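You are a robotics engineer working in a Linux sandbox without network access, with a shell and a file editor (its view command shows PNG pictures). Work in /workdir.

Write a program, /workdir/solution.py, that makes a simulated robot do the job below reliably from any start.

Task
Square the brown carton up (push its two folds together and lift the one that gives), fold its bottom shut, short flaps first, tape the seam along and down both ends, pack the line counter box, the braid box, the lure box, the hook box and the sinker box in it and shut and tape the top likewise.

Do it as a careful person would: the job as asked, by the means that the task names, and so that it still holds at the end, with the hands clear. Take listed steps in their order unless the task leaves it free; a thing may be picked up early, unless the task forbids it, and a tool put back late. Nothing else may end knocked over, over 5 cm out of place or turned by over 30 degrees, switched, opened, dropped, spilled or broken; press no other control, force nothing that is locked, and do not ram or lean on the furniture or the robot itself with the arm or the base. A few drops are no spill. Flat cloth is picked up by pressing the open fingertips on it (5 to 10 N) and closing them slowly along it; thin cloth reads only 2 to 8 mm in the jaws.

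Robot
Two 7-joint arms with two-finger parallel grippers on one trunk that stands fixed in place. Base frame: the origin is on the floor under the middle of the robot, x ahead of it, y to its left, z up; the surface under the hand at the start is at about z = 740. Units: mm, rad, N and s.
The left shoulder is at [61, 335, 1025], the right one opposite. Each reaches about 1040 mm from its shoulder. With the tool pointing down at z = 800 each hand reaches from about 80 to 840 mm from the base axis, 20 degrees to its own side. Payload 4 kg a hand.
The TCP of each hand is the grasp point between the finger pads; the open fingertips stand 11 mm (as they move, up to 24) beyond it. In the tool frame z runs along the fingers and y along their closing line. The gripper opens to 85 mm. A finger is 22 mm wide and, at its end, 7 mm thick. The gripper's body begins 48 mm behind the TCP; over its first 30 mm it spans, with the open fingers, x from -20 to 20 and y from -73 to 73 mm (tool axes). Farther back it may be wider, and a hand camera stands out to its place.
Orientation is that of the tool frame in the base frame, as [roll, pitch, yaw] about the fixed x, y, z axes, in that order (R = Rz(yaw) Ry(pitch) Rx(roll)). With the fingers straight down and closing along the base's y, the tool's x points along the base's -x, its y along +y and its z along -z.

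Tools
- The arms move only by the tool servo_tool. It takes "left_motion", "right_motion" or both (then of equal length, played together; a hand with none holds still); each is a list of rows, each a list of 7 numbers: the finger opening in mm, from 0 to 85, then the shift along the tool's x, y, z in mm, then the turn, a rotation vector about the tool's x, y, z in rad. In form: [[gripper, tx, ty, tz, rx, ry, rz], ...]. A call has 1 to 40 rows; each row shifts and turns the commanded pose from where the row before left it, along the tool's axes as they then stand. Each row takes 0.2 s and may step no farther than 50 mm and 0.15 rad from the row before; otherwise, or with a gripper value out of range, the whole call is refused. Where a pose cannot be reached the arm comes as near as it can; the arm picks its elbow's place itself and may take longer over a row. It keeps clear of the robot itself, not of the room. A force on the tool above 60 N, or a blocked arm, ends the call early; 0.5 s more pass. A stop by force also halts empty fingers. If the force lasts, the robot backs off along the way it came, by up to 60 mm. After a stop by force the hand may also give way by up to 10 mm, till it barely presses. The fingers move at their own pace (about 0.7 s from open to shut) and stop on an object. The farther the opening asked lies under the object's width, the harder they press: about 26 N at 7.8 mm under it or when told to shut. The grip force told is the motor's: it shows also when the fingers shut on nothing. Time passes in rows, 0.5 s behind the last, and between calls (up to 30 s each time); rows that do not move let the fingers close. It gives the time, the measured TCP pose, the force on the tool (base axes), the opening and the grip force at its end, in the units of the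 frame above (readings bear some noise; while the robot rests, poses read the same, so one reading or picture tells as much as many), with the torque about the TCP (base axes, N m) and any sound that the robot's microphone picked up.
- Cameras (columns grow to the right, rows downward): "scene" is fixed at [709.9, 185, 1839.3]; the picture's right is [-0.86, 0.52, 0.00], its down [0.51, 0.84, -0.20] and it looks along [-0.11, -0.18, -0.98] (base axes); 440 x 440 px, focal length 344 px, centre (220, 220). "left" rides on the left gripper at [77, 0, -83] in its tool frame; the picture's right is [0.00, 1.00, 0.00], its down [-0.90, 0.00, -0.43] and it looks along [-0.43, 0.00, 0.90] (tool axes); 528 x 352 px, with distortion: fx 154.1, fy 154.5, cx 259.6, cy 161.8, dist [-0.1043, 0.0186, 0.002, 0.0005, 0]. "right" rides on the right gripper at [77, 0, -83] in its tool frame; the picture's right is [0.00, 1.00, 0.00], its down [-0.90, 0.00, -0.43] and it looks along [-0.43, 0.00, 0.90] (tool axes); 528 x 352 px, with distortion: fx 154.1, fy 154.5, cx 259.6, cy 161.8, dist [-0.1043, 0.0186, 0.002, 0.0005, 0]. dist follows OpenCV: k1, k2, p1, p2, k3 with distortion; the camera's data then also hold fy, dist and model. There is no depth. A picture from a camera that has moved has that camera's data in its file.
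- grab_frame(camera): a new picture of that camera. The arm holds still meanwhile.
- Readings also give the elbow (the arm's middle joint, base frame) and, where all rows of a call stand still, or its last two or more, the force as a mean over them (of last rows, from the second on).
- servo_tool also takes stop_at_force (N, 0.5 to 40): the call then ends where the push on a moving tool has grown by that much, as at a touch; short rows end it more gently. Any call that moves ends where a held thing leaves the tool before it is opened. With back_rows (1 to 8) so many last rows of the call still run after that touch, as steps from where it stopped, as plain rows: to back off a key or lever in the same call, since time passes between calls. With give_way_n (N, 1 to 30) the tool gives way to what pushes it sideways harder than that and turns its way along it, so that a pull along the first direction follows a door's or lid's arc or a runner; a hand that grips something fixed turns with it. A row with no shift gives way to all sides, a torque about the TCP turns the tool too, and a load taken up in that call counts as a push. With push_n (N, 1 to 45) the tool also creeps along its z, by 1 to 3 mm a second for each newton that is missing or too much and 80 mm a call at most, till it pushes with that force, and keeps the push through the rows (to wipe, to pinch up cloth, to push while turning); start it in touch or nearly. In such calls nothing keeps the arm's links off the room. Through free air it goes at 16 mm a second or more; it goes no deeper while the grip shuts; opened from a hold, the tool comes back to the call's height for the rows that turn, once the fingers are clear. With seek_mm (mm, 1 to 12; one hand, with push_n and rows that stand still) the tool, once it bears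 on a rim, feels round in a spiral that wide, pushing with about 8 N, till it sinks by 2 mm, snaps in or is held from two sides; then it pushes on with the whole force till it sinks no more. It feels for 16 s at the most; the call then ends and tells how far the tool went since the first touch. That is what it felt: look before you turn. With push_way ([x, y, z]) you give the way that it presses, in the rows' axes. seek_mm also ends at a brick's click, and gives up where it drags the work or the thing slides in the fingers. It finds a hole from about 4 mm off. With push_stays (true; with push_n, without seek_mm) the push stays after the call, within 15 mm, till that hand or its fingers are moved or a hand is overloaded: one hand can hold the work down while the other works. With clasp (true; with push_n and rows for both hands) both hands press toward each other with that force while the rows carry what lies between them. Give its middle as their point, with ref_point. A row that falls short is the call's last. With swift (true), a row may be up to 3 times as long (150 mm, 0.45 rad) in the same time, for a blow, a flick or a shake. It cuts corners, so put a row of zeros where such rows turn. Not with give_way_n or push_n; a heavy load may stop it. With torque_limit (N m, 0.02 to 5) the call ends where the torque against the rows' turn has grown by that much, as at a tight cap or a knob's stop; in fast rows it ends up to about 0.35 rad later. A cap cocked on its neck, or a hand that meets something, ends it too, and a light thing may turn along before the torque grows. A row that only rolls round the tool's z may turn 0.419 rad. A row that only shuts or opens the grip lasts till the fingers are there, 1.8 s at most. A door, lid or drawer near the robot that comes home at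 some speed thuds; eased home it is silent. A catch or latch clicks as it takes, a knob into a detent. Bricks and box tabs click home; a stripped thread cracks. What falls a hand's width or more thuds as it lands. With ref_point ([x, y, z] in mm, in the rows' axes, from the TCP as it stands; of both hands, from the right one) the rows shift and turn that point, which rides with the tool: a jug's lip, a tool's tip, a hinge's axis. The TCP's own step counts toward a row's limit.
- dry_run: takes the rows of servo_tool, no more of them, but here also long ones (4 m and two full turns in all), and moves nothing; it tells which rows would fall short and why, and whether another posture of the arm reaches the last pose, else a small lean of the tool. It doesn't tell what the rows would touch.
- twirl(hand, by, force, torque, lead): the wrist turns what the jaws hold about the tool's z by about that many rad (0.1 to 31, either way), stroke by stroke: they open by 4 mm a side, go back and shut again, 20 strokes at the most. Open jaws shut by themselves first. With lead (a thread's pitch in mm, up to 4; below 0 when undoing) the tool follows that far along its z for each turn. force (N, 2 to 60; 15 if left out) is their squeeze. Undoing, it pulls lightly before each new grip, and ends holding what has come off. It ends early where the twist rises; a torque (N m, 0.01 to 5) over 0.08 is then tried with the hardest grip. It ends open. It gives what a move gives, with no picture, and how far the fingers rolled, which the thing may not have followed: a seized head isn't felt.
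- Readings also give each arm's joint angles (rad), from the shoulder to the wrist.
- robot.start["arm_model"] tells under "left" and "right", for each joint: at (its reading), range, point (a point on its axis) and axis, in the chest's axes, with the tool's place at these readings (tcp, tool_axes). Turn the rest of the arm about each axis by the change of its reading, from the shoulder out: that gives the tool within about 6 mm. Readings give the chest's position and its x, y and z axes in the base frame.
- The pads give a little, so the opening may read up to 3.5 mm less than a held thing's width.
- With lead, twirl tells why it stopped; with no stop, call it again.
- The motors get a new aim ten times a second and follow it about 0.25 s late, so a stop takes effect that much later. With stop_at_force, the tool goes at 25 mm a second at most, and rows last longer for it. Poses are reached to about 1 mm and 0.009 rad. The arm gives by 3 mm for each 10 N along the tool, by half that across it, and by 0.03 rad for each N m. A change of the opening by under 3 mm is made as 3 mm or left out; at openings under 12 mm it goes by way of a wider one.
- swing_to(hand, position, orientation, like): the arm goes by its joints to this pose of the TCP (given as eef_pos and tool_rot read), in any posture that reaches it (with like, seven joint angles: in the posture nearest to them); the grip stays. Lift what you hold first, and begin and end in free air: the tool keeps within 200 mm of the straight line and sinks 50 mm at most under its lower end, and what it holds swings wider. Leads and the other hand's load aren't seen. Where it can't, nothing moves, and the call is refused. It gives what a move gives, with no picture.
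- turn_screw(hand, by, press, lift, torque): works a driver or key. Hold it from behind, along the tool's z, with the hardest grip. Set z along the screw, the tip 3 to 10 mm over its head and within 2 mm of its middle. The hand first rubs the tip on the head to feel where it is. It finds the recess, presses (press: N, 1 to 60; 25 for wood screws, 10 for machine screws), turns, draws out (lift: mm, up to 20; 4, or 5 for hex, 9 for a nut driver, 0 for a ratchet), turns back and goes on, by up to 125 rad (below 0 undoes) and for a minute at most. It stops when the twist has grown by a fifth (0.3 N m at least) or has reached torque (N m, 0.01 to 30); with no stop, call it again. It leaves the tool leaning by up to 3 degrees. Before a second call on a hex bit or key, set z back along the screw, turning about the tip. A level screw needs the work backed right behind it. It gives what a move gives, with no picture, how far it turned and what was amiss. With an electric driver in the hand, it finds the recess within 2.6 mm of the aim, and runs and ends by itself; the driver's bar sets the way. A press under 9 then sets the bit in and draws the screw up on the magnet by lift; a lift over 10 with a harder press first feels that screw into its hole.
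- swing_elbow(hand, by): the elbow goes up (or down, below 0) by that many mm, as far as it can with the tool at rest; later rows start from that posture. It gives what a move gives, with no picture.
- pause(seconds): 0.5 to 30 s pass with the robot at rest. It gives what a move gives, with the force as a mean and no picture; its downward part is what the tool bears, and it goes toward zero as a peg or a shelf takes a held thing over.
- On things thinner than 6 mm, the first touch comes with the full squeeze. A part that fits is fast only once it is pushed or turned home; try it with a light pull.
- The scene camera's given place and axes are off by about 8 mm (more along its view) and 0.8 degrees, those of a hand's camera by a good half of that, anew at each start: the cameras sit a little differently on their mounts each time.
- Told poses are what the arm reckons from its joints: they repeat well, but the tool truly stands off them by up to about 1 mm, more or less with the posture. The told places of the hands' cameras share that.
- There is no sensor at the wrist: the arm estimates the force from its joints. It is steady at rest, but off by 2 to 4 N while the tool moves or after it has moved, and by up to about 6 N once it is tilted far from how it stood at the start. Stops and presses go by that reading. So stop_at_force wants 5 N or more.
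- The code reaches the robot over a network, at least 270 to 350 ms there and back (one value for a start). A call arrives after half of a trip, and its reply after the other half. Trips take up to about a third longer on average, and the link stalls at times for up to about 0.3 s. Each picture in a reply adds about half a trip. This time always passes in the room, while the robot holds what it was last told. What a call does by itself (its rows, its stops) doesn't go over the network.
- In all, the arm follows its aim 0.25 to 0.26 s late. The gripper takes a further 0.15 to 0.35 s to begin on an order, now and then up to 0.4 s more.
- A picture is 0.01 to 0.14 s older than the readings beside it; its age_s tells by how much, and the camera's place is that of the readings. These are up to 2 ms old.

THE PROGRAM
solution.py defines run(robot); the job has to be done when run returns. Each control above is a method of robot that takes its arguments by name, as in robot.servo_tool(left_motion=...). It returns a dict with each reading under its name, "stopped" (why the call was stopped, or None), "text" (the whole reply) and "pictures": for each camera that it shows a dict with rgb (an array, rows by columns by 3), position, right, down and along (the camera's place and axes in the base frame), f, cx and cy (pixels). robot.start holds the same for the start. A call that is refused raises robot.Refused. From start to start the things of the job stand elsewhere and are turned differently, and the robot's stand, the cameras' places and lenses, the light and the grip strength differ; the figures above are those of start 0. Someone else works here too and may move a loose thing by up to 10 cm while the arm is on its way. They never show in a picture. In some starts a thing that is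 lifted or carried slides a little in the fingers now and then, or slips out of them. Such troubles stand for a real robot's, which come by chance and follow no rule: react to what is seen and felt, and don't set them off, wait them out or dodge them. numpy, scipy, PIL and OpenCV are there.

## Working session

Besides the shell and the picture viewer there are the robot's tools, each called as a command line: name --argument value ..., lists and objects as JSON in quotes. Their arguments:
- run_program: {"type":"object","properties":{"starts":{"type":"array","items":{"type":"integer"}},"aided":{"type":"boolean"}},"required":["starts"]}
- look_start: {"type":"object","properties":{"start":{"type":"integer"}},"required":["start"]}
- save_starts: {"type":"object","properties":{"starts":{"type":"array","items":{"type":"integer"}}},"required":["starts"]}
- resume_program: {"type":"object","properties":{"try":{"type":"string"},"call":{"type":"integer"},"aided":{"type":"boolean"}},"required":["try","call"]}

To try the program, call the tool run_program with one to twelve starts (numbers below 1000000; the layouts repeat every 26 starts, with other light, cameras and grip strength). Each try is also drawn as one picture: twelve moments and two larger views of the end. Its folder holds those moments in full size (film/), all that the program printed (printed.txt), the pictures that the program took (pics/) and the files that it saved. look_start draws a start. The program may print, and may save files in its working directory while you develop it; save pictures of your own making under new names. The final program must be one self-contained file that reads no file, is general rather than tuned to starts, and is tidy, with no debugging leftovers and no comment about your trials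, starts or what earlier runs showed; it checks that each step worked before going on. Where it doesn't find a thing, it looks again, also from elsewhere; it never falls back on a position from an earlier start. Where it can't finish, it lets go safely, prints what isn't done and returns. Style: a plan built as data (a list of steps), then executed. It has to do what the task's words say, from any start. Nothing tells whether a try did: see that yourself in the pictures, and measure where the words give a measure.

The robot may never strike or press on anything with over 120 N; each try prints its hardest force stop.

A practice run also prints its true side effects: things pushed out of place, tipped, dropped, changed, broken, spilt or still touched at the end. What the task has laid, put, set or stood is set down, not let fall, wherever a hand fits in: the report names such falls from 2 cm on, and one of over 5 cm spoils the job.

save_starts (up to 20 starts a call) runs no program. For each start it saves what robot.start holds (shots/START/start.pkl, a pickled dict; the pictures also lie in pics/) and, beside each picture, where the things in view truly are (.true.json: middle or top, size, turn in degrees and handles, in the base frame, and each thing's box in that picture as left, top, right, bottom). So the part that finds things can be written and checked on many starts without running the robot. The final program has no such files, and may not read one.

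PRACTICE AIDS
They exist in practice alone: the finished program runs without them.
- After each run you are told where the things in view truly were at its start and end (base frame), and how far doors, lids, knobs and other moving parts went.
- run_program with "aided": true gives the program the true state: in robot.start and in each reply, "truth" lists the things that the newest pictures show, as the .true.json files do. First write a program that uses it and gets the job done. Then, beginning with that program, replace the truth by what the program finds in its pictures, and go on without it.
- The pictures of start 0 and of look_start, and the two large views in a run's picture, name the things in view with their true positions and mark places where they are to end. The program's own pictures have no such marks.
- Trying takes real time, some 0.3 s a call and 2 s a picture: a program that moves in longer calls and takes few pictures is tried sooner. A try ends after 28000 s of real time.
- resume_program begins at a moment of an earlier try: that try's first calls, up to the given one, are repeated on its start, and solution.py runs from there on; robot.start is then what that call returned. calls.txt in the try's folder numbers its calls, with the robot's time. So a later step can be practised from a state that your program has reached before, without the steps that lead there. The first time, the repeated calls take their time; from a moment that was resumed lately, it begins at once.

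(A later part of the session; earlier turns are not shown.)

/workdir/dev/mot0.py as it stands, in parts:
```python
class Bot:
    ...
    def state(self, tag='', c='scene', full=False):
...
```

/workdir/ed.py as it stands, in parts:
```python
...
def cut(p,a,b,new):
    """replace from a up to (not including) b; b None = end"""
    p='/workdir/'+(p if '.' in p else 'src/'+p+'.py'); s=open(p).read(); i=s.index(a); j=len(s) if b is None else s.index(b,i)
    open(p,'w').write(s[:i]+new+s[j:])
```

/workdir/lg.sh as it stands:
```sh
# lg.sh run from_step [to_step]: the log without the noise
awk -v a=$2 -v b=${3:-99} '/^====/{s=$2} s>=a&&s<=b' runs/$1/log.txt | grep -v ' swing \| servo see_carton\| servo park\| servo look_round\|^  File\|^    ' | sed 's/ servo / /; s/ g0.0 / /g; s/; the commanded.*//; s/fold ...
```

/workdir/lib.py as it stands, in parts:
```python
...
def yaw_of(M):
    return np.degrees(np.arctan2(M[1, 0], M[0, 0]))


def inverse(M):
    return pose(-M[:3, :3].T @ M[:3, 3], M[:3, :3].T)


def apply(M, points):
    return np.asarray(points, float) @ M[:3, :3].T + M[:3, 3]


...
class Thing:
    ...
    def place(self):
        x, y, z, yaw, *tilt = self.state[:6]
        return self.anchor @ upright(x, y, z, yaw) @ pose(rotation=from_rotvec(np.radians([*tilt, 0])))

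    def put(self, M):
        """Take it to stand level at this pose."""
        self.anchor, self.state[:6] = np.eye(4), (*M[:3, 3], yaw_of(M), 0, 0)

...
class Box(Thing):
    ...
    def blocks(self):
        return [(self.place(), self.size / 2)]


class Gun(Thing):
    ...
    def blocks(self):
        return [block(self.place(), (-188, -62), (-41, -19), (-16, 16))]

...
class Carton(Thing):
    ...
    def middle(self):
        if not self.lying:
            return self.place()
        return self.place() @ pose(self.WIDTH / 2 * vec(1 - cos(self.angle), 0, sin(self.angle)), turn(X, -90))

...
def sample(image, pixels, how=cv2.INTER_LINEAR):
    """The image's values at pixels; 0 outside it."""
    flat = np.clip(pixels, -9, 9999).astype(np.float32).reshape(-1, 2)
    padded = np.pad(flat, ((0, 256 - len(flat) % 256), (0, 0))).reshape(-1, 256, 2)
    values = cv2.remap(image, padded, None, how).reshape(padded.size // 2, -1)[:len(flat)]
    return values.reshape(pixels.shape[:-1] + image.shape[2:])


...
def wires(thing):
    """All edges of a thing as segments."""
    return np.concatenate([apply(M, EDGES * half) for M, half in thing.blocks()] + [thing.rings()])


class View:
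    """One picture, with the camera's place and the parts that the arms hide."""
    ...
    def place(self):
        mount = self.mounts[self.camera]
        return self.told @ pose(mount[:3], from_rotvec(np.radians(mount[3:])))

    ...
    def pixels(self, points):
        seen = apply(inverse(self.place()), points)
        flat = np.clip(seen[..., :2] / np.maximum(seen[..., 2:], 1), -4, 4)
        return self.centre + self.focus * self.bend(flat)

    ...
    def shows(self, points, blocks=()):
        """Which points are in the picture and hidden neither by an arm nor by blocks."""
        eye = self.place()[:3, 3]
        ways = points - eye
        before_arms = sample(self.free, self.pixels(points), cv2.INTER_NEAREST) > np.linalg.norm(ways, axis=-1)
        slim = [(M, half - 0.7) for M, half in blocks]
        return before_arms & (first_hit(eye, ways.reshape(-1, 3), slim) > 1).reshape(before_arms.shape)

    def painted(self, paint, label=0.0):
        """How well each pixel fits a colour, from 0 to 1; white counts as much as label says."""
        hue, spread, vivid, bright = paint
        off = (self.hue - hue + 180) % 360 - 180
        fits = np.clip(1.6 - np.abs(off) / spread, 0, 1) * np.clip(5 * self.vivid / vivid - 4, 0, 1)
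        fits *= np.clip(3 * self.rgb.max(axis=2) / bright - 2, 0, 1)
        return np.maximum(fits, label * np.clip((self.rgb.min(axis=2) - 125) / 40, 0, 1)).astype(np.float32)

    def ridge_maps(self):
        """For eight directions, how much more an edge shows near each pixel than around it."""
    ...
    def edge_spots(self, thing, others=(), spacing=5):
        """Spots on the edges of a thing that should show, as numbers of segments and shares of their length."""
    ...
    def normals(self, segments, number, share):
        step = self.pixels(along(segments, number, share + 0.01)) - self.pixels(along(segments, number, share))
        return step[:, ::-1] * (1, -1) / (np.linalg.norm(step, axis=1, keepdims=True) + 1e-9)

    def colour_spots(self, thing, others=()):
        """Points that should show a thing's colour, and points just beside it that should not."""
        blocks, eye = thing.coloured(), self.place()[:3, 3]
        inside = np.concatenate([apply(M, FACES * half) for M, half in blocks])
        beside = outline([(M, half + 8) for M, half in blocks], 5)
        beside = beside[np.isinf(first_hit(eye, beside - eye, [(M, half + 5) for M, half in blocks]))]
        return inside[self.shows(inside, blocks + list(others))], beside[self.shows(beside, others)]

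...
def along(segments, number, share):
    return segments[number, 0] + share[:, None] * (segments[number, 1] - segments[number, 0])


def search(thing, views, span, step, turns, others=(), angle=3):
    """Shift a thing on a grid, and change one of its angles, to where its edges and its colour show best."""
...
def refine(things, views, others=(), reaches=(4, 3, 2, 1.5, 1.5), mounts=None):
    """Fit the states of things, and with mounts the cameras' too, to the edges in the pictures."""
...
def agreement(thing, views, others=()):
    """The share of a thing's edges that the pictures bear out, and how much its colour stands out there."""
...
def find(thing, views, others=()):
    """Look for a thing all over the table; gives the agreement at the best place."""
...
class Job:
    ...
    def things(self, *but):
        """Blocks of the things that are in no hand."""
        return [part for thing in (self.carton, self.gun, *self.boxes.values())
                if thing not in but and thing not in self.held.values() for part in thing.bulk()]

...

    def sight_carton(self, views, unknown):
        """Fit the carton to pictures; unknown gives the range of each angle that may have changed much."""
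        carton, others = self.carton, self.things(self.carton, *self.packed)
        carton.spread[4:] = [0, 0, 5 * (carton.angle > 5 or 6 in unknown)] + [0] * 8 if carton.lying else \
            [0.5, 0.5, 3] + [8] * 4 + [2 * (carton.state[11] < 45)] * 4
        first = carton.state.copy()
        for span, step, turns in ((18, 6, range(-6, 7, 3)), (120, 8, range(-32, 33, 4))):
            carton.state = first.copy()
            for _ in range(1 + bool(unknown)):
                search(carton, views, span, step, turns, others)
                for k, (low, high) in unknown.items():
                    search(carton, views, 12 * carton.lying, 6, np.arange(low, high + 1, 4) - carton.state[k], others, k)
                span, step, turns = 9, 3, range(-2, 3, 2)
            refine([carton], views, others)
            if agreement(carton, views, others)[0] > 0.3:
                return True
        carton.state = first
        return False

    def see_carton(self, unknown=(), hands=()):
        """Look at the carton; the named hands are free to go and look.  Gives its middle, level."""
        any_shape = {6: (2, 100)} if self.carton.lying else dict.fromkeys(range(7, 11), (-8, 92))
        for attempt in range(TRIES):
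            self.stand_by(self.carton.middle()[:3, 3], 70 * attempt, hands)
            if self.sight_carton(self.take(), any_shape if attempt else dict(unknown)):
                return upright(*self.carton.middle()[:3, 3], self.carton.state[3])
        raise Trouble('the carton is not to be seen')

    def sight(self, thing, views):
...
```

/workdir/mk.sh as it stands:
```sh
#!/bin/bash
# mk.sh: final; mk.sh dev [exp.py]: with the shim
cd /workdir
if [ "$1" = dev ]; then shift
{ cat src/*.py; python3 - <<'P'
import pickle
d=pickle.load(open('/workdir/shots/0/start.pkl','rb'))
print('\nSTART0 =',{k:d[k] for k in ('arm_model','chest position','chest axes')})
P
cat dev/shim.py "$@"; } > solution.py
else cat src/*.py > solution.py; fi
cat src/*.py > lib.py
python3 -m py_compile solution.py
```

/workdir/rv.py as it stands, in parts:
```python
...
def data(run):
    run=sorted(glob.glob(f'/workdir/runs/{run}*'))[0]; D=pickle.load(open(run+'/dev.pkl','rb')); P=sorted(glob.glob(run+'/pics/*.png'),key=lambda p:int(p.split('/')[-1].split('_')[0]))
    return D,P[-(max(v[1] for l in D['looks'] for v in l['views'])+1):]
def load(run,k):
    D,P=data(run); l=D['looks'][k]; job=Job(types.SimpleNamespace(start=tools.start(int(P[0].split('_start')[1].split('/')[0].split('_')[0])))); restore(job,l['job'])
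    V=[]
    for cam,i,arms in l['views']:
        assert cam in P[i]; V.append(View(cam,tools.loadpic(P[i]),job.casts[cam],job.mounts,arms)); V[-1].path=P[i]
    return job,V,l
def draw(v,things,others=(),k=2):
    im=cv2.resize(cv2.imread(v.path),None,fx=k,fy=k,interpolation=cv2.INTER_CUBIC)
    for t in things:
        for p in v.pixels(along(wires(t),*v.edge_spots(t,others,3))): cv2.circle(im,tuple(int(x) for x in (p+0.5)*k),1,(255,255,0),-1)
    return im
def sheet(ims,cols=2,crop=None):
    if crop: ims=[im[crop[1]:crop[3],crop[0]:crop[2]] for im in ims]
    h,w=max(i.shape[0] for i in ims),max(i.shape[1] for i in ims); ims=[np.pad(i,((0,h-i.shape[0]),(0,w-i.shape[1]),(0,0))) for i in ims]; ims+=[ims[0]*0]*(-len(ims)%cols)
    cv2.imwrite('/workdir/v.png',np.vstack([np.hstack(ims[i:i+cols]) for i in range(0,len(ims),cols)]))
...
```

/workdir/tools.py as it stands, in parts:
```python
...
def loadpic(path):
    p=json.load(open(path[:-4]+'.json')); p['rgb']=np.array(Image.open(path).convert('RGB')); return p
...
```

View /workdir/v.png

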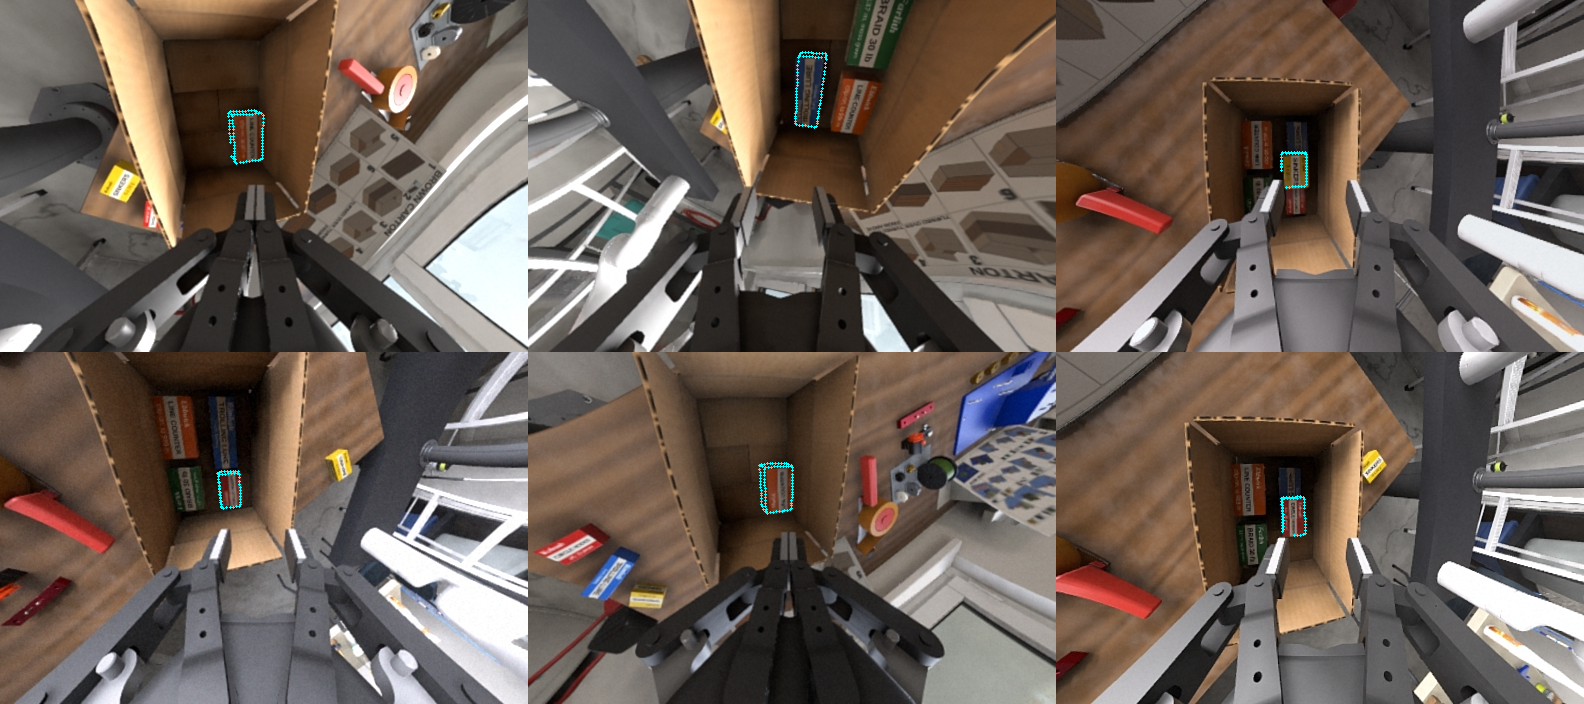

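```bash
cd /workdir && cat > t_in.py <<'E'
from rv import *
import os
from multiprocessing import Pool
def one(a):
    run,k=a; job,V,l=load(run,k); b=job.boxes[l['name']]; t=l['truth'].get(b.name)
    if not t: return run,k,b.name,None
    v=V[0]; pic=tools.loadpic(v.path); W=job.carton.middle()
    others=job.carton.blocks()+[p for o in job.packed if o is not b for p in o.blocks()]
    floor=apply(W,[(x,y,-30) for x in range(-100,101,10) for y in range(-65,66,10)])
    br=sample(v.rgb.max(axis=2),v.pixels(floor[v.shows(floor,job.carton.blocks())]))
    out=[]
    for gain in (2.5,):
        vv=View(v.camera,dict(pic,rgb=pic['rgb']*gain),job.casts[v.camera],job.mounts,l['views'][0][2])
        first=b.state.copy()
        def err(): M=b.place(); return np.r_[((M[:3,3]-t['centre'])@M[:3,:3])[:2],(yaw_of(M)-t['yaw']+90)%180-90]
        e0=err()
        search(b,[vv],21,3,range(-12,13,4),others); refine([b],[vv],others); a=agreement(b,[vv],others); e=err()
        # absent: best fit elsewhere
        b.state=first
        out.append('%s -> %s a %.2f %.2f'%(e0,e,*a))
    return run,k,b.name,np.percentile(br,[20,50,95]).round(),out
jobs=[(r,k) for r in sorted(os.listdir('runs')) if r[:3] in('050','051') for k,l in enumerate(data(r)[0]['looks']) if l['kind']=='inside']
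with Pool(8) as p:
    for r in p.map(one,jobs): print(r[0][9:],r[1],r[2][:4],*r[3:])
E
nproc; OMP_NUM_THREADS=1 python t_in.py
```

```text
2
11 43 line [ 37.  55. 127.] ['[-0.6  0.9 -0.2] -> [1.  2.1 0.4] a 0.55 0.72']
11 46 line [42. 52. 99.] ['[-1.2  6.5 -0.2] -> [-1.3 -0.  -0.4] a 0.71 0.56']
11 49 line [35. 44. 88.] ['[-0.6  5.1 -1.2] -> [-0.6  0.8 -0.9] a 0.72 0.54']
11 52 line [ 41.  50. 101.] ['[-0.8  3.  -1.2] -> [-0.5 -0.2 -0.3] a 0.71 0.56']
11 60 brai [ 33.  45. 119.] ['[-0.9  1.6  0.8] -> [ 7.1  1.1 -0.2] a 0.53 0.62']
11 63 brai [ 39.  49. 120.] ['[-2.3  5.6 -0.4] -> [-2.8 -0.5 -0.7] a 0.70 0.29']
11 66 brai [ 37.  47. 113.] ['[-1.6  4.2  0.6] -> [-1.9 -0.6 -0.4] a 0.69 0.30']
11 74 lure [ 27.  53. 129.] ['[ 1.6 -3.4 -0.7] -> [-0.  -0.9 -0.1] a 0.68 0.34']
11 82 hook [ 22.  38. 103.] ['[-1. -4.  0.] -> [-1.9 -2.1 -0.4] a 0.68 0.28']
11 90 sink [ 21.  46. 125.] ['[-7.2 -2.9 -1.7] -> [-1.2 -1.9  0.9] a 0.59 0.66']
21 43 line [ 41.  59. 118.] ['[0.2 0.5 1.6] -> [-0.4 -1.2 -0.3] a 0.46 0.61']
21 46 line [36. 50. 82.] ['[-0.7  6.6 -0.4] -> [-0.7  1.   0.6] a 0.74 0.64']
21 49 line [39. 53. 86.] ['[-0.9  7.8 -2.4] -> [-0.3  0.7  0. ] a 0.73 0.58']
21 52 line [36. 51. 85.] ['[-1.6  5.5 -3.4] -> [-0.5  1.1 -0.4] a 0.71 0.56']
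21 60 brai [26. 42. 94.] ['[ 0.1  2.1 -0.4] -> [-1.5  1.6  0.1] a 0.68 0.43']
21 63 brai [36. 50. 92.] ['[-0.1  7.5  1.6] -> [-1.4  2.2 -0.6] a 0.68 0.15']
21 66 brai [ 36.  50. 102.] ['[-0.1  8.4  3.6] -> [-1.3  2.3  0.2] a 0.74 0.15']
21 69 brai [ 38.  53. 106.] ['[0.6 4.9 4.6] -> [-0.4  1.6 -0.2] a 0.75 0.14']
21 77 lure [ 22.  47. 100.] ['[-0.2 -2.8 -3.2] -> [ 0.5 -0.5 -0.1] a 0.79 0.27']
21 89 hook [ 20.  40. 102.] ['[-0.3 -1.9  0.1] -> [-0.6  1.4  0.7] a 0.61 0.54']
21 97 sink [ 13.  39. 108.] ['[-3.  -2.6 -1.9] -> [0.5 1.1 1. ] a 0.74 0.58']
24 43 line [ 27.  46. 146.] ['[ 0.6  2.  -0.9] -> [ 0.2  0.1 -0.3] a 0.74 0.75']
24 46 line [ 28.  47. 132.] ['[1.4 4.5 0.8] -> [-0.3 -0.2 -0.3] a 0.78 0.74']
24 54 brai [ 24.  45. 147.] ['[-0.7  0.8 -0. ] -> [-0.4 -1.1 -0.2] a 0.76 0.56']
24 57 brai [ 26.  43. 126.] ['[ 1.   1.9 -0.3] -> [ 0.8  2.3 -0.6] a 0.74 0.26']
24 65 lure [ 18.  52. 143.] ['[-1.8  0.4 -0.2] -> [ 0.  -1.6  0.2] a 0.76 0.32']
24 73 hook [ 18.  57. 162.] ['[0.1 1.1 1.5] -> [ 5.  -0.7  0.2] a 0.60 0.51']
24 81 sink [ 12.  56. 148.] ['[-4.  -3.7 -2.2] -> [ 0.6 -1.1 -0.8] a 0.68 0.28']
3 39 line [ 35.  53. 121.] ['[0.1 2.2 1.5] -> [-0.1  0.4 -0.8] a 0.67 0.74']
3 42 line [41. 52. 97.] ['[ 0.3  3.2 -0.5] -> [-0.3  1.7 -1.1] a 0.68 0.56']
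3 50 brai [ 29.  44. 120.] ['[-1.5  0.1 -0.5] -> [ 5.1  0.8 -0.8] a 0.63 0.64']
3 53 brai [36. 46. 95.] ['[-0.8  5.3  0.5] -> [-1.3  2.1  0.6] a 0.65 0.17']
3 61 lure [ 22.  48. 111.] ['[ 2.3 -2.8 -0.1] -> [ 0.8 -0.1 -0.7] a 0.73 0.21']
3 69 hook [ 18.  38. 115.] ['[-0.7 -2.2 -0.1] -> [-2.3  0.2 -0.9] a 0.68 0.33']
3 77 sink [ 18.  42. 118.] ['[-0.7 -0.3 -1.7] -> [ 2.  -0.2 -1.9] a 0.60 0.52']
108 39 line [ 34.  49. 106.] ['[-0.2  2.5  2.2] -> [-1.3 -1.5  0.4] a 0.52 0.68']
108 42 line [ 38.  49. 103.] ['[-0.3  3.3 -0.8] -> [ 0.   0.8 -0.6] a 0.74 0.61']
108 50 brai [ 33.  49. 132.] ['[ 1.5  1.5 -0.7] -> [-0.5  2.8 -1. ] a 0.67 0.44']
108 53 brai [ 40.  51. 113.] ['[-0.1  5.8  0.1] -> [-0.1 -1.5  5.8] a 0.50 0.41']
108 61 lure [20. 51. 96.] ['[ 0.2 -1.2  0.1] -> [-0.9 -0.7  0.5] a 0.68 0.29']
108 69 hook [ 15.  39. 104.] ['[ 0.5 -1.9 -0.9] -> [-0.3  1.8 -0.8] a 0.65 0.47']
108 77 sink [ 12.  43. 103.] ['[-1.4 -3.3 -1.4] -> [-0.4  0.2  0.5] a 0.64 0.35']
111 49 line [ 70.  98. 190.] ['[0.4 1.6 1.4] -> [ 0.9 -1.1  0.3] a 0.60 0.64']
111 52 line [ 96. 126. 177.] ['[ 1.1  2.1 -0.7] -> [1.5 0.7 0.2] a 0.56 0.58']
111 60 brai [ 74. 100. 179.] ['[-3.   1.1 -1.5] -> [-0.4  0.2  0.5] a 0.73 0.63']
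111 63 brai [ 82. 114. 173.] ['[8.1 2.1 2.3] -> [-1.3  2.6 -0.7] a 0.51 0.37']
111 71 lure [ 51.  93. 154.] ['[-0.8  2.6 -0.6] -> [0.  0.3 1.5] a 0.62 0.68']
111 84 hook [ 70.  97. 206.] ['[-1.  -2.3 -0. ] -> [-1.   1.6  0.1] a 0.63 0.70']
111 92 sink [ 51. 112. 206.] ['[-1.5 -2.6 -3.2] -> [0.9 1.5 0.4] a 0.64 0.76']
112 41 line [ 63.  89. 173.] ['[-1.   1.   2.8] -> [-0.1  2.3 -0.5] a 0.65 0.62']
112 44 line [ 63.  88. 147.] ['[-2.   8.1 -1.2] -> [-0.1  0.4 -0.6] a 0.78 0.76']
112 47 line [ 76. 104. 167.] ['[-2.   6.7 -1.2] -> [-0.5  0.2 -0.4] a 0.74 0.60']
112 50 line [ 68.  93. 162.] ['[-2.1  6.3 -1.2] -> [-0.2  0.9 -0. ] a 0.75 0.66']
112 58 brai [ 57.  82. 160.] ['[-1.8  1.3 -2.5] -> [-2.2  0.2 -0.1] a 0.65 0.65']
112 61 brai [ 68. 100. 172.] ['[-0.7  5.3  3.9] -> [-2.1  0.7  0.3] a 0.62 0.42']
112 69 lure [ 50.  91. 181.] ['[-0.5 -2.4 -1.2] -> [-1.4 -0.7  0.1] a 0.69 0.75']
112 77 hook [ 54.  93. 194.] ['[-2.2 -2.4  0.3] -> [-2.6 -0.6 -0.2] a 0.65 0.64']
112 85 sink [ 45.  91. 192.] ['[-1.9 -0.7 -2.6] -> [-1.8 -2.1 -0.1] a 0.74 0.79']
113 39 line [ 39.  65. 159.] ['[ 1.4  2.4 -1.1] -> [ 1.9  1.  -1.3] a 0.62 0.81']
113 42 line [ 41.  54. 103.] ['[ 1.6  6.8 -1.3] -> [-1.1  0.5 -0.4] a 0.76 0.74']
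113 45 line [ 44.  57. 107.] ['[ 1.9  6.1 -1.3] -> [-0.7  0.8  0.3] a 0.71 0.66']
113 48 line [ 41.  54. 104.] ['[ 2.3  5.9 -2.3] -> [-0.7  0.9 -0.1] a 0.72 0.72']
113 56 brai [ 38.  49. 141.] ['[-1.7  0.8  1.4] -> [-3.1 -0.6  0.1] a 0.59 0.66']
113 59 brai [ 42.  56. 126.] ['[ 3.3  3.2 -1. ] -> [ 4.4  0.7 -0.6] a 0.56 0.72']
113 67 lure [ 35.  64. 132.] ['[ 0.  -3.5  0.2] -> [-1.5 -0.4  0. ] a 0.71 0.60']
113 75 hook [ 30.  54. 111.] ['[-0.4 -2.3 -2.1] -> [-3.  -1.1 -0.2] a 0.70 0.51']
113 83 sink [ 31.  58. 145.] ['[-1.1  0.3 -0.8] -> [-0.4 -1.7  0.1] a 0.61 0.79']
114 43 line [ 31.  49. 111.] ['[ 0.   1.6 -0.8] -> [-0.  -0.  -0.8] a 0.71 0.73']
114 46 line [ 36.  48. 113.] ['[ 0.6  4.7 -0.8] -> [-0.2 -0.1 -0.1] a 0.74 0.71']
114 54 brai [ 30.  40. 106.] ['[ 2.1 -0.6 -5.6] -> [-1.2  0.2 -0.3] a 0.77 0.35']
114 57 brai [ 30.  40. 120.] ['[ 0.1 -0.3  5.7] -> [-0.9 -0.8 -0.2] a 0.66 0.32']
114 65 lure [ 28.  52. 144.] ['[-1.1 -2.9 -0.3] -> [-0.9 -2.2 -0.4] a 0.71 0.32']
114 73 hook [ 25.  47. 141.] ['[-0.1 -2.6 -0.4] -> [-0.4 -1.5 -0.3] a 0.71 0.37']
114 81 sink [ 19.  46. 115.] ['[-1.4 -2.7 -1. ] -> [ 0.3 -1.5  0.5] a 0.77 0.49']
142 46 line [ 41.  67. 121.] ['[-0.8 -0.1  1.6] -> [0.2 1.2 0.2] a 0.70 0.69']
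142 49 line [37. 57. 86.] ['[-1.3  5.9 -0.4] -> [1.2 1.  0.2] a 0.68 0.60']
142 57 brai [ 37.  59. 121.] ['[-0.8 -1.2  0.4] -> [ 0.7 -0.4  0.1] a 0.73 0.57']
142 60 brai [37. 57. 96.] ['[0.2 5.  1.2] -> [-1.1  1.2  1.1] a 0.56 0.35']
142 68 lure [ 29.  63. 104.] ['[ 3.4 -0.5  0.3] -> [-0.3 -0.5 -0.4] a 0.71 0.59']
142 80 hook [ 14.  47. 105.] ['[-2.3  1.4 -0.3] -> [-0.8  0.1 -0.2] a 0.70 0.52']
142 88 sink [ 13.  46. 155.] ['[-22.   -9.1 -14.8] -> [-1.2  0.5  0.3] a 0.76 0.85']
```

```bash
cd /workdir && grep -l "" runs/*/log.txt | while read f; do grep -B4 -A1 "left the tool" $f | grep -v "SEE\|^--" | grep -B2 "take_box.*left the tool\|set_box.*left the tool\|gun.*left the tool\|run_tape.*left the tool\|hand_over.*left the tool\|stand_up.*left the tool\|turn_over.*left the tool" | sed "s|^|$(echo $f | cut -d/ -f2) |" | sed 's/q\[[^]]*\]//g' | cut -c1-190; done; grep -h "thud" runs/*/log.txt | sed 's/q\[[^]]*\]//g' | cut -c1-150
```

```text
035_start4 261 610s servo take_box L 498 -78 779 F 1 0 2 g68.0 
035_start4 262 612s servo take_box L 498 -78 780 F 1 0 2 g51.2 
035_start4 263 614s servo take_box L 499 -78 870 F 0 -0 2 g47.9 STOP stopped in row 5 (left hand): the held thing left the tool; the commanded pose is now the 
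043_start1 543 1155s servo run_tape L 586 349 1017 F 1 -0 -5 g22.0  
043_start1 545 1161s servo lay_gun_down L 872 156 923 F 3 -1 -4 g22.0  
043_start1 547 1164s servo lay_gun_down L 890 142 851 F 2 0 1 g0.0  STOP 17 stopped in row 7 (left hand): the held thing left the tool;  heard: thud
050_start3 519 1173s servo run_tape L 512 328 961 F 0 0 -5 g21.8    heard: snap
050_start3 520 1175s servo run_tape L 511 351 1018 F 2 -3 -6 g21.8   
050_start3 522 1181s servo lay_gun_down L 854 265 1063 F 2 -3 -3 g0.0   STOP 22 stopped in row 19 (left hand): the held thing left the tool; heard: thud
051_start111 272 653s servo take_box R 597 -283 783 F -1 -0 2 g67.9   
051_start111 273 655s servo take_box R 597 -283 783 F -0 -0 2 g51.1   
051_start111 275 658s servo take_box R 597 -282 873 F -1 -0 0 g47.6   STOP 5 stopped in row 5 (right hand): the held thing left the tool;
051_start111 --
051_start111 427 895s servo take_box L 470 -113 774 F -1 -2 -0 g37.4   
051_start111 429 897s servo take_box L 470 -113 864 F 1 -2 -2 g37.4   
051_start111 431 900s servo set_box_in L 526 22 1022 F -0 -2 0 g33.9   STOP 13 stopped in row 8 (left hand): the held thing left the tool;  heard: thud
051_start142 259 644s servo take_box R 668 -204 783 F -1 2 -0 g68.0   
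051_start142 260 647s servo take_box R 668 -205 783 F -1 1 0 g51.7   
051_start142 262 649s servo take_box R 668 -204 874 F 0 1 1 g48.1   STOP 5 stopped in row 5 (right hand): the held thing left the tool;
547 1164s servo lay_gun_down L 890 142 851 F 2 0 1 g0.0  STOP 17 stopped in row 7 (left hand): the held thing left the tool;  heard: thud
522 1181s servo lay_gun_down L 854 265 1063 F 2 -3 -3 g0.0   STOP 22 stopped in row 19 (left hand): the held thing left the tool; heard: thud
431 900s servo set_box_in L 526 22 1022 F -0 -2 0 g33.9   STOP 13 stopped in row 8 (left hand): the held thing left the tool;  heard: thud
```

```bash
cd /workdir && bash lg.sh 051_start108 15 15 | cut -c1-150; grep -h "BAD" runs/05[01]*/log.txt | cut -c1-130
```

```text
==== 15 fold the long flaps of the top
  SEE carton #81  0s a0.55  626 111 98 | 92 81 1 72 4 err [ 0.1 -0.6 -0.1] | -0 1 2 -2 3 tilt 1 
448 948s fold L 668 129 943 F 2 -1 2 g85.1  
450 951s fold R 538 25 960 F 2 1 0  
  SEE carton #82  0s a0.55  624 110 98 | 92 82 3 72 1 err [-0.9  1.4  0.1] | -0 2 4 -3 0 tilt 1 
454 956s fold L 668 118 832 F 1 0 4 g85.1  
455 963s fold R 612 44 870 F 1 0 5  
456 964s fold L 666 128 943 F 2 -1 1 g85.1  
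  SEE carton #83  1s a0.51  624 109 98 | 93 91 -4 88 1 err [-1.6  1.2  0.4] | 0 2 -95 -1 1 tilt 0 BAD
460 969s fold R 611 44 965 F 1 1 0  
  SEE carton #84  1s a0.50  624 110 98 | 92 88 -4 86 0 err [-1.4  1.9  0.1] | -0 3 -55 -2 -0 tilt 0 BAD
465 974s fold L 666 128 943 F 2 -1 2 g85.1  
467 975s fold R 530 22 960 F 2 -0 -0  
  SEE carton #85  0s a0.46  624 110 98 | 92 87 -6 86 0 err [-0.9  1.8  0.1] | -0 2 -58 -3 -1 tilt 0 BAD
471 981s fold L 668 117 832 F 1 -1 5 g85.1  
472 989s fold R 610 45 869 F -1 2 7  
473 990s fold L 666 129 942 F 1 -1 1 g85.1  
  SEE carton #86  1s a0.50  625 110 98 | 92 92 -4 90 -0 err [-1.3  1.2  0.4] | -0 2 -94 -0 -1 tilt 0 BAD
477 995s fold R 610 44 965 F 1 1 0  
  SEE carton #87  1s a0.48  624 110 98 | 92 88 -4 86 -0 err [-1.2  2.3  0.2] | -1 3 -57 -2 -1 tilt 0 BAD
482 999s fold L 666 128 942 F 2 -2 1 g85.1  
484 1001s fold R 530 22 960 F 2 1 -1  
  SEE carton #88  0s a0.47  624 110 98 | 92 88 -7 86 -0 err [-1.   2.1  0.3] | -0 2 -59 -3 -1 tilt 0 BAD
488 1007s fold L 668 117 832 F 3 0 4 g85.1  
489 1014s fold R 611 44 870 F -1 -0 8  
490 1016s fold L 666 128 942 F 2 -1 -1 g85.1  
  SEE carton #89  1s a0.51  625 110 98 | 92 92 -5 89 1 err [-1.4  1.2  0.4] | -0 2 -96 -1 0 tilt 0 BAD
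494 1021s fold R 611 44 965 F 1 1 -1  
  SEE carton #90  1s a0.57  625 110 98 | 92 88 55 87 2 err [-1.2  1.6  0.3] | -0 3 3 -2 1 tilt 0 
499 1025s fold L 666 128 942 F 1 -1 1 g85.1  
501 1027s fold R 599 32 929 F 1 2 1  
  SEE carton #91  0s a0.55  625 110 98 | 92 87 54 87 2 err [-1.1  1.5  0.3] | -0 2 2 -2 1 tilt 0 
505 1032s fold L 669 116 831 F 0 -0 3 g85.1  
506 1036s fold R 611 44 869 F -1 0 6  
507 1039s fold L 667 127 942 F 1 0 0 g85.1  
  SEE carton #92  1s a0.52  625 110 98 | 92 91 -6 90 2 err [-1.3  1.2  0.4] | -0 1 -96 -0 1 tilt 0 BAD
511 1044s fold R 611 43 965 F 1 0 0  
  SEE carton #93  1s a0.57  625 110 98 | 92 88 55 87 2 err [-1.3  1.3  0.3] | -0 3 2 -2 1 tilt 0 
516 1048s fold L 667 127 942 F 2 0 0 g85.1  
518 1050s fold R 599 32 928 F 1 1 1  
  SEE carton #94  0s a0.55  625 110 98 | 92 87 54 87 2 err [-1.3  1.2  0.4] | -0 2 1 -2 1 tilt 0 
522 1056s fold L 669 116 831 F 2 1 2 g85.1  
523 1060s fold R 611 45 869 F -3 -1 8  
524 1062s fold L 667 128 942 F 2 0 1 g85.1  
  SEE carton #95  1s a0.55  625 109 98 | 93 91 90 89 2 err [-2.   1.   0.5] | 0 1 0 -1 1 tilt 0 
529 1069s fold L 719 125 961 F -2 1 1  
530 1070s fold R 611 45 869 F -6 -2 16  
531 1077s fold L 643 113 870 F 1 0 8  
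532 1108s pause fold L 642 113 870 F 0 0 7 R 612 45 869 F -4 -2 15  
533 1124s pause fold L 642 113 870 F 0 0 7 R 612 45 869 F -4 -2 15  
534 1128s fold L 675 119 966 F -0 0 1 R 575 18 965 F 1 1 -0  
  SEE carton #96  2s a0.63  626 111 98 | 92 90 53 88 52 err [-0.4 -0.  -0.1] | 0 1 -0 -1 -1 tilt 0 
  SEE carton #27  0s a0.57  621 47 86 | 88 88 86 81 92 err [-1.4 -0.8 -0.2] | -0 -2 1 -9 1 tilt 0 BAD
  SEE carton #32  1s a0.45  620 48 87 | 88 75 88 78 87 err [-1.3 -0.9 -0.3] | 0 -15 -2 -12 -3 tilt 0 BAD
  SEE carton #34  1s a0.49  621 49 86 | 88 73 85 77 83 err [ 0.1 -1.1 -0.3] | 0 -17 -5 -13 -7 tilt 0 BAD
  SEE carton #51  0s a0.50  641 59 83 | 93 2 8 -2 1 err [ 0.1 -1.8 -0.8] | 0 2 9 -2 0 tilt 0 BAD
  SEE carton #53  0s a0.49  641 59 84 | 93 2 9 -2 1 err [ 0.1 -1.7 -0.7] | 1 2 10 -2 -0 tilt 0 BAD
  SEE carton #57  1s a0.39  638 60 84 | 92 6 9 3 1 err [ 1.3  1.  -0.4] | -1 6 10 3 0 tilt 0 BAD
  SEE carton #102  1s a0.61  644 60 84 | 92 86 86 80 88 err [-0.4 -0.9 -0.4] | 0 -4 1 -10 -2 tilt 0 BAD
  SEE carton #107  1s a0.42  643 62 83 | 93 81 88 74 87 err [-0.8 -1.  -0.4] | 1 -9 -3 -16 -3 tilt 0 BAD
  SEE carton #32  1s a0.44  643 65 94 | 88 78 87 80 88 err [-1.9 -0.7  0.3] | 0 -12 -3 -10 -3 tilt 0 BAD
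  SEE carton #34  1s a0.50  642 66 94 | 88 80 85 75 87 err [-0.5  0.1 -0.2] | 0 -10 -5 -15 -3 tilt 0 BAD
  SEE carton #106  2s a0.57  665 73 88 | 92 84 85 81 89 err [-1.  -2.1 -0.1] | -0 -6 -0 -9 -1 tilt 0 BAD
  SEE carton #109  1s a0.44  666 72 88 | 93 85 86 80 89 err [-2.1 -2.6 -0.1] | 1 -5 1 -10 -1 tilt 0 BAD
  SEE carton #114  1s a0.43  664 73 89 | 92 80 87 78 88 err [-1.7 -0.8  0.6] | 0 -10 -2 -12 -3 tilt 0 BAD
  SEE carton #32  1s a0.48  586 7 78 | 87 75 88 84 89 err [ 1.2 -0.5  0.2] | -1 -15 -2 -5 -1 tilt 0 BAD
  SEE carton #34  1s a0.56  587 7 78 | 88 75 84 84 84 err [ 0.8 -1.   0.2] | 0 -15 -6 -6 -6 tilt 0 BAD
  SEE carton #62  1s a0.45  607 9 77 | 90 3 -0 2 2 err [ 0.9 -3.8  3. ] | -2 3 1 2 1 tilt 0 BAD
  SEE carton #98  1s a0.50  605 11 77 | 92 91 90 76 90 err [ 1.1 -0.1  0.4] | -1 1 -0 -14 -0 tilt 0 BAD
  SEE carton #28  1s a0.42  623 99 99 | 87 77 87 79 87 err [-1.9  0.2  0.8] | -0 -12 -2 -10 -3 tilt 0 BAD
  SEE carton #30  1s a0.46  622 101 98 | 88 77 86 75 87 err [ 0.1  0.7  0. ] | 0 -12 -3 -15 -3 tilt 0 BAD
  SEE carton #83  1s a0.51  624 109 98 | 93 91 -4 88 1 err [-1.6  1.2  0.4] | 0 2 -95 -1 1 tilt 0 BAD
  SEE carton #84  1s a0.50  624 110 98 | 92 88 -4 86 0 err [-1.4  1.9  0.1] | -0 3 -55 -2 -0 tilt 0 BAD
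  SEE carton #85  0s a0.46  624 110 98 | 92 87 -6 86 0 err [-0.9  1.8  0.1] | -0 2 -58 -3 -1 tilt 0 BAD
  SEE carton #86  1s a0.50  625 110 98 | 92 92 -4 90 -0 err [-1.3  1.2  0.4] | -0 2 -94 -0 -1 tilt 0 BAD
  SEE carton #87  1s a0.48  624 110 98 | 92 88 -4 86 -0 err [-1.2  2.3  0.2] | -1 3 -57 -2 -1 tilt 0 BAD
  SEE carton #88  0s a0.47  624 110 98 | 92 88 -7 86 -0 err [-1.   2.1  0.3] | -0 2 -59 -3 -1 tilt 0 BAD
  SEE carton #89  1s a0.51  625 110 98 | 92 92 -5 89 1 err [-1.4  1.2  0.4] | -0 2 -96 -1 0 tilt 0 BAD
  SEE carton #92  1s a0.52  625 110 98 | 92 91 -6 90 2 err [-1.3  1.2  0.4] | -0 1 -96 -0 1 tilt 0 BAD
  SEE carton #106  0s a0.44  627 109 99 | 92 90 87 76 88 err [-1.7  0.   0.5] | -0 0 -3 -14 -3 tilt 0 BAD
  SEE carton #28  1s a0.47  639 101 96 | 87 81 83 85 90 err [ 1.  -0.  -0.5] | -0 -9 -1 -4 0 tilt 0 BAD
  SEE carton #30  1s a0.38  640 104 97 | 86 81 84 87 90 err [ 0.2 -0.2  0.8] | -2 -9 -6 -3 -0 tilt 0 BAD
  SEE carton #33  1s a0.45  639 103 98 | 87 76 88 86 89 err [ 0.8 -0.1  0.7] | -1 -14 -2 -4 -1 tilt 0 BAD
  SEE carton #35  1s a0.46  638 103 97 | 88 76 86 84 86 err [ 0.5  0.2  0.1] | 0 -14 -4 -6 -4 tilt 0 BAD
  SEE carton #30  1s a0.43  578 119 102 | 88 78 87 79 87 err [-0.7  0.6 -0.5] | 1 -12 -3 -11 -4 tilt 0 BAD
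  SEE carton #32  0s a0.49  579 119 102 | 88 79 85 73 87 err [-0.8 -0.1 -0.6] | 0 -11 -5 -17 -3 tilt 0 BAD
  SEE carton #28  1s a0.45  568 169 114 | 88 89 88 81 87 err [-1.3 -0.3 -0.2] | 1 -1 -2 -9 -3 tilt 0 BAD
  SEE carton #100  0s a0.43  615 175 108 | 93 83 88 77 88 err [-0.2 -0.6 -0.1] | 0 -7 -2 -13 -2 tilt 0 BAD
  SEE carton #32  1s a0.51  607 139 109 | 87 78 88 84 89 err [-1.1 -0.2 -0. ] | -0 -12 -2 -6 -2 tilt 0 BAD
  SEE carton #34  1s a0.53  607 139 109 | 87 78 87 81 84 err [-0.6 -0.4 -0.2] | -0 -12 -4 -9 -6 tilt 0 BAD
  SEE carton #98  0s a0.49  636 144 103 | 93 90 91 77 89 err [ 0.2 -0.   0. ] | 0 0 0 -13 -1 tilt 0 BAD
  SEE carton #13 FAIL 5s a0.15  562 -74 56 | 88 0 0 0 0 err [-186.2    2.1    0.3] | 51 0 0 0 0 tilt 0 BAD
  SEE carton #14 FAIL 6s a0.13  562 -74 56 | 88 0 0 0 0 err [-186.1    2.1    0.3] | 51 0 0 0 0 tilt 0 BAD
  SEE carton #15 FAIL 6s a0.13  562 -74 56 | 88 0 0 0 0 err [-186.2    2.2    0.3] | 51 0 0 0 0 tilt 0 BAD
  SEE carton #22  3s a0.63  639 100 98 | 87 80 85 85 91 err [-1.2  0.7  0.4] | -0 -10 1 -5 1 tilt 0 BAD
  SEE carton #25  1s a0.59  638 100 98 | 87 79 83 85 91 err [-0.3  1.5  0.3] | -1 -10 -1 -5 1 tilt 0 BAD
  SEE carton #27  1s a0.41  641 102 97 | 87 78 87 85 90 err [-0.9 -0.1 -0.1] | -0 -12 -3 -5 -0 tilt 0 BAD
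  SEE carton #30  1s a0.49  639 101 98 | 88 77 89 83 88 err [-1.1  0.3 -0.1] | 0 -13 -2 -7 -3 tilt 0 BAD
  SEE carton #32  1s a0.54  640 101 98 | 87 78 88 75 87 err [-1.  -0.1 -0.2] | -0 -12 -2 -15 -3 tilt 0 BAD
```

```bash
cd /workdir && cat > t_fl.py <<'E'
from rv import *
ims=[]
for run,k in (('051_start108',83),('051_start108',84)):
    job,V,l=load(run,k); c=job.carton; job.sight_carton(V,l['unknown'])
    ims+=[draw(v,[c],(),1) for v in V]
    for a in (-4,20,52,70,90):
        c.state[8]=a; seg=wires(c); out=[]
        for v in V:
            n,s=v.edge_spots(c,(),6); nr=v.normals(seg,n,s); d=np.round(np.degrees(np.arctan2(nr[:,1],nr[:,0]))/22.5).astype(int)%8; px=v.pixels(along(seg,n,s))
            m=sum(sample(r,px[d==k]).sum() for k,r in enumerate(v.ridge_maps())); col=v.painted(c.paint); i,b=v.colour_spots(c)
            out.append('%s n%d m%.1f in %d/%d out %d/%d'%(v.camera[0],len(n),m,sample(col,v.pixels(i)).sum(),len(i),sample(col,v.pixels(b)).sum(),len(b)))
        print(k,a,*out,'%.2f'%agreement(c,V)[0],sep=' | ')
sheet(ims,3)
E
python t_fl.py
```

```text
83 | -4 | s n43 m3.7 in 33/66 out 0/52 | l n117 m24.2 in 23/85 out 0/100 | r n114 m19.8 in 37/103 out 0/61 | 0.51
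83 | 20 | s n33 m2.7 in 16/44 out 0/52 | l n117 m24.2 in 23/85 out 0/100 | r n116 m19.7 in 37/103 out 0/68 | 0.52
83 | 52 | s n27 m2.9 in 12/39 out 0/52 | l n117 m24.2 in 23/85 out 0/100 | r n120 m19.7 in 37/107 out 0/69 | 0.53
83 | 70 | s n28 m3.8 in 15/43 out 0/52 | l n118 m24.2 in 23/85 out 0/106 | r n124 m18.0 in 38/111 out 0/75 | 0.52
83 | 90 | s n20 m1.7 in 15/43 out 0/52 | l n120 m26.8 in 20/81 out 0/104 | r n127 m21.8 in 44/114 out 0/71 | 0.55
84 | -4 | s n33 m3.4 in 26/45 out 0/13 | l n117 m26.1 in 22/87 out 0/97 | r n88 m15.6 in 38/94 out 2/68 | 0.50
84 | 20 | s n23 m2.4 in 10/25 out 0/13 | l n117 m26.1 in 22/87 out 0/97 | r n88 m15.6 in 38/94 out 2/68 | 0.51
84 | 52 | s n19 m2.8 in 8/22 out 0/13 | l n117 m26.1 in 22/87 out 0/97 | r n93 m17.7 in 37/96 out 0/76 | 0.52
84 | 70 | s n20 m2.6 in 11/26 out 0/13 | l n117 m26.1 in 22/87 out 0/103 | r n95 m15.2 in 41/102 out 0/75 | 0.51
84 | 90 | s n12 m0.9 in 11/26 out 0/13 | l n115 m24.9 in 22/85 out 0/102 | r n98 m15.4 in 41/101 out 3/73 | 0.50
```

View /workdir/v.png

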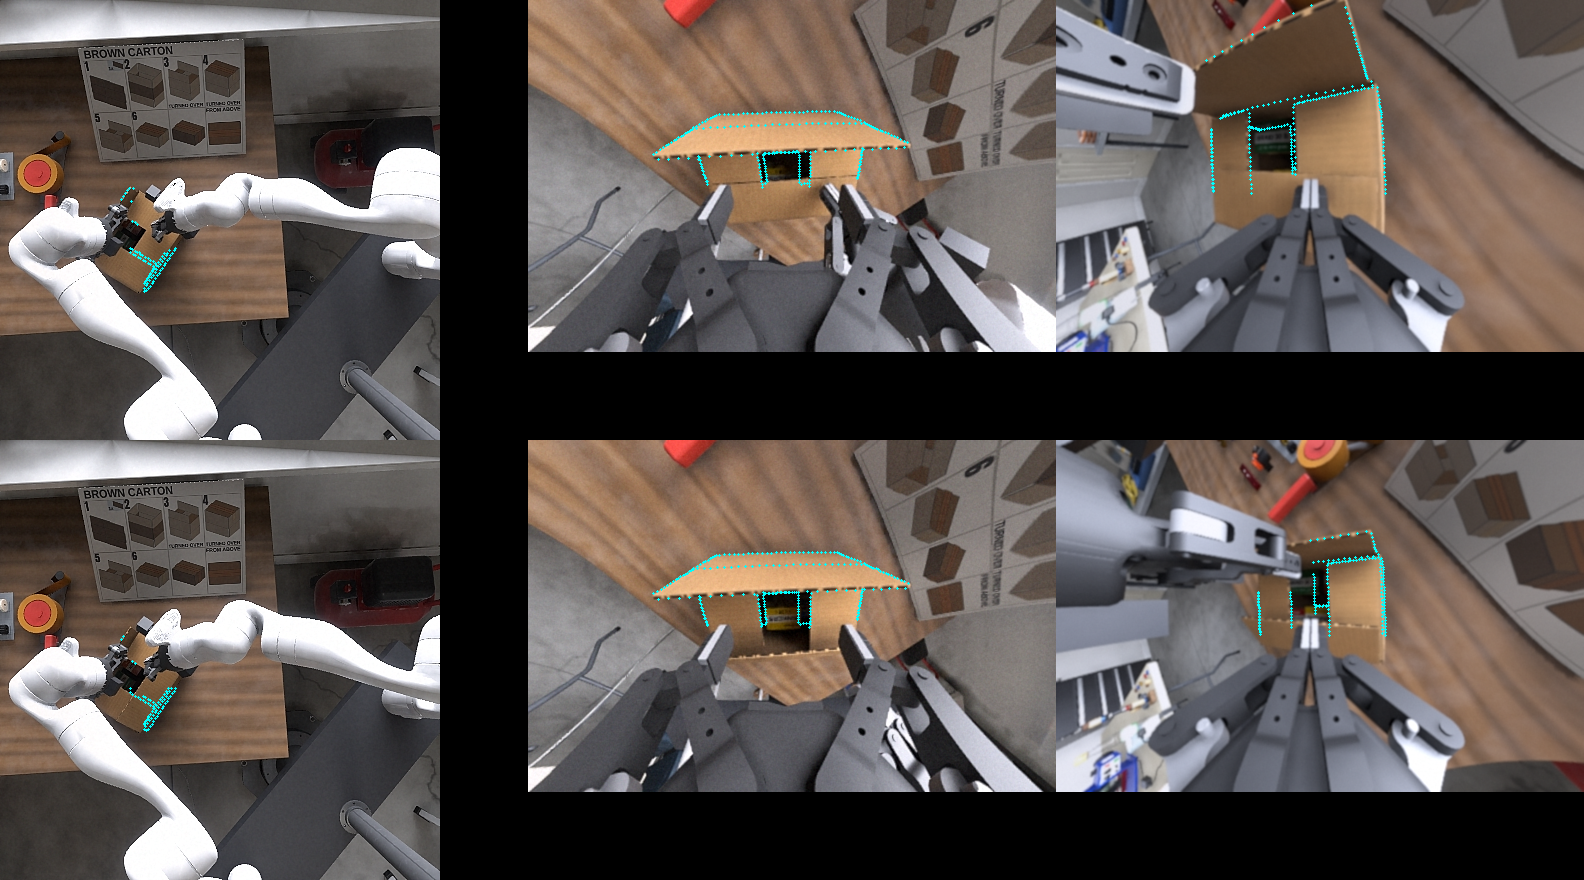

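```bash
cd /workdir && mkdir -p bak/src_0102c && cp src/* bak/src_0102c/ && cat ed.py && cat > t_car.py <<'E'
# replays all carton looks that have unknown angles
from rv import *
import os,time
from multiprocessing import Pool
def one(a):
    run,k=a; job,V,l=load(run,k); c=job.carton; t0=time.process_time(); ok=job.sight_carton(V,l['unknown']); e=c.state-l['true']
    ks=[k for k in l['unknown'] if k==6 or not c.lying]
    return run,k,l['step'],ok,np.hypot(*e[:2]),abs(e[3]),np.abs(e[ks]).max(),time.process_time()-t0,e[6:11]
jobs=[(r,k) for r in sorted(os.listdir('runs')) if r[:3] in sys.argv[1:] and os.path.exists('runs/'+r+'/dev.pkl') for k,l in enumerate(data(r)[0]['looks']) if l['kind']=='carton' and l['unknown'] and 'true' in l]
with Pool(2) as p: R=p.map(one,jobs)
A=np.array([r[4:8] for r in R]); print(len(R),'median',np.median(A,0),'p90',np.percentile(A,90,0))
for r in R:
    if not r[3] or r[4]>5 or r[5]>2.5 or r[6]>7: print(*r[:4],np.array(r[4:7]),r[8])
E
OMP_NUM_THREADS=1 python t_car.py 050 051
```

```text
def sub(p,*pairs):
    if isinstance(pairs[0],str): pairs=[pairs]
    p='/workdir/'+(p if '.' in p else 'src/'+p+'.py'); s=open(p).read()
    for a,b in pairs:
        assert a in s,a
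        s=s.replace(a,b)
    open(p,'w').write(s)
def cut(p,a,b,new):
    """replace from a up to (not including) b; b None = end"""
    p='/workdir/'+(p if '.' in p else 'src/'+p+'.py'); s=open(p).read(); i=s.index(a); j=len(s) if b is None else s.index(b,i)
    open(p,'w').write(s[:i]+new+s[j:])
154 median [0.8 0.1 1.2 2. ] p90 [2.  0.4 2.6 3.1]
051_start108 83 15 True [ 2.   0.4 94.6] [  0.1   1.5 -94.6  -1.4   0.5]
051_start108 84 15 True [ 2.4  0.1 55.1] [ -0.4   2.7 -55.1  -2.2  -0.3]
051_start108 86 15 True [ 1.8  0.4 94.3] [ -0.2   2.  -94.3  -0.5  -0.8]
051_start108 87 15 True [ 2.6  0.2 56.6] [ -0.6   2.8 -56.6  -2.4  -1.2]
051_start108 89 15 True [ 1.9  0.4 95.5] [ -0.1   1.6 -95.5  -0.7   0.5]
051_start108 92 15 True [ 1.8  0.4 96.2] [ -0.1   1.5 -96.2  -0.4   1.2]
051_start117 13 3 False [186.2   0.3  50.7] [50.7  0.   0.   0.   0. ]
051_start117 14 3 False [186.1   0.3  50.7] [50.7  0.   0.   0.   0. ]
051_start117 15 3 False [186.2   0.3  50.7] [50.7  0.   0.   0.   0. ]
```

```bash
cd /workdir && python - <<'E'
from ed import *
cut('50_job','    def sight_carton(','    def see_carton(','''    def sight_carton(self, views, unknown):
        """Fit the carton to pictures; unknown gives the range of each angle that may have changed much."""
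        carton, others = self.carton, self.things(self.carton, *self.packed)
        carton.spread[4:] = [0, 0, 5 * (carton.angle > 5 or 6 in unknown)] + [0] * 8 if carton.lying else \\
            [0.5, 0.5, 3] + [8] * 4 + [2 * (carton.state[11] < 45)] * 4
        first, before = carton.state.copy(), carton.middle()
        for span, step, turns in ((18, 6, range(-6, 7, 3)), (120, 8, range(-32, 33, 4)), (None, None, None)):
            carton.state = first.copy()
            if span:
                search(carton, views, span, step, turns, others)
            else:
                carton.state[list(unknown)] = [np.mean(ends) for ends in unknown.values()]
                find(carton, views, others)
            for _ in range(2 * bool(unknown)):
                if not carton.lying:
                    refine([carton], views, others, (4, 2))
                for k, (low, high) in unknown.items():
                    search(carton, views, 18 * carton.lying, 6, np.arange(low, high + 1, 3) - carton.state[k], others, k)
                search(carton, views, 9, 3, range(-2, 3, 2), others)
            refine([carton], views, others)
            if agreement(carton, views, others)[0] > 0.3:
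                for box in self.packed:
                    box.put(carton.middle() @ inverse(before) @ box.place())
                return True
        carton.state = first
        return False

''')
E
./mk.sh dev; OMP_NUM_THREADS=1 python t_car.py 050 051
```

```text
154 median [0.9 0.2 1.1 2.6] p90 [1.9 0.4 2.5 4. ]
051_start108 83 15 True [ 2.   0.4 94.7] [  0.1   1.5 -94.7  -1.4   0.7]
051_start108 84 15 True [ 2.9  0.1 61. ] [  0.    1.5 -61.   -8.6  -1. ]
051_start108 87 15 True [ 2.5  0.1 57.5] [ -0.5   2.5 -57.5  -2.6  -0.2]
051_start108 90 15 True [ 2.2  0.2 58.3] [ -0.3   2.6 -58.3  -2.2   0.5]
051_start108 93 15 True [ 2.   0.3 58.4] [ -0.4   2.8 -58.4  -1.9   0.4]
051_start117 13 3 False [186.2   0.3  50.7] [50.7  0.   0.   0.   0. ]
051_start117 14 3 False [186.1   0.3  50.7] [50.7  0.   0.   0.   0. ]
051_start117 15 3 False [186.2   0.3  50.7] [50.7  0.   0.   0.   0. ]
```

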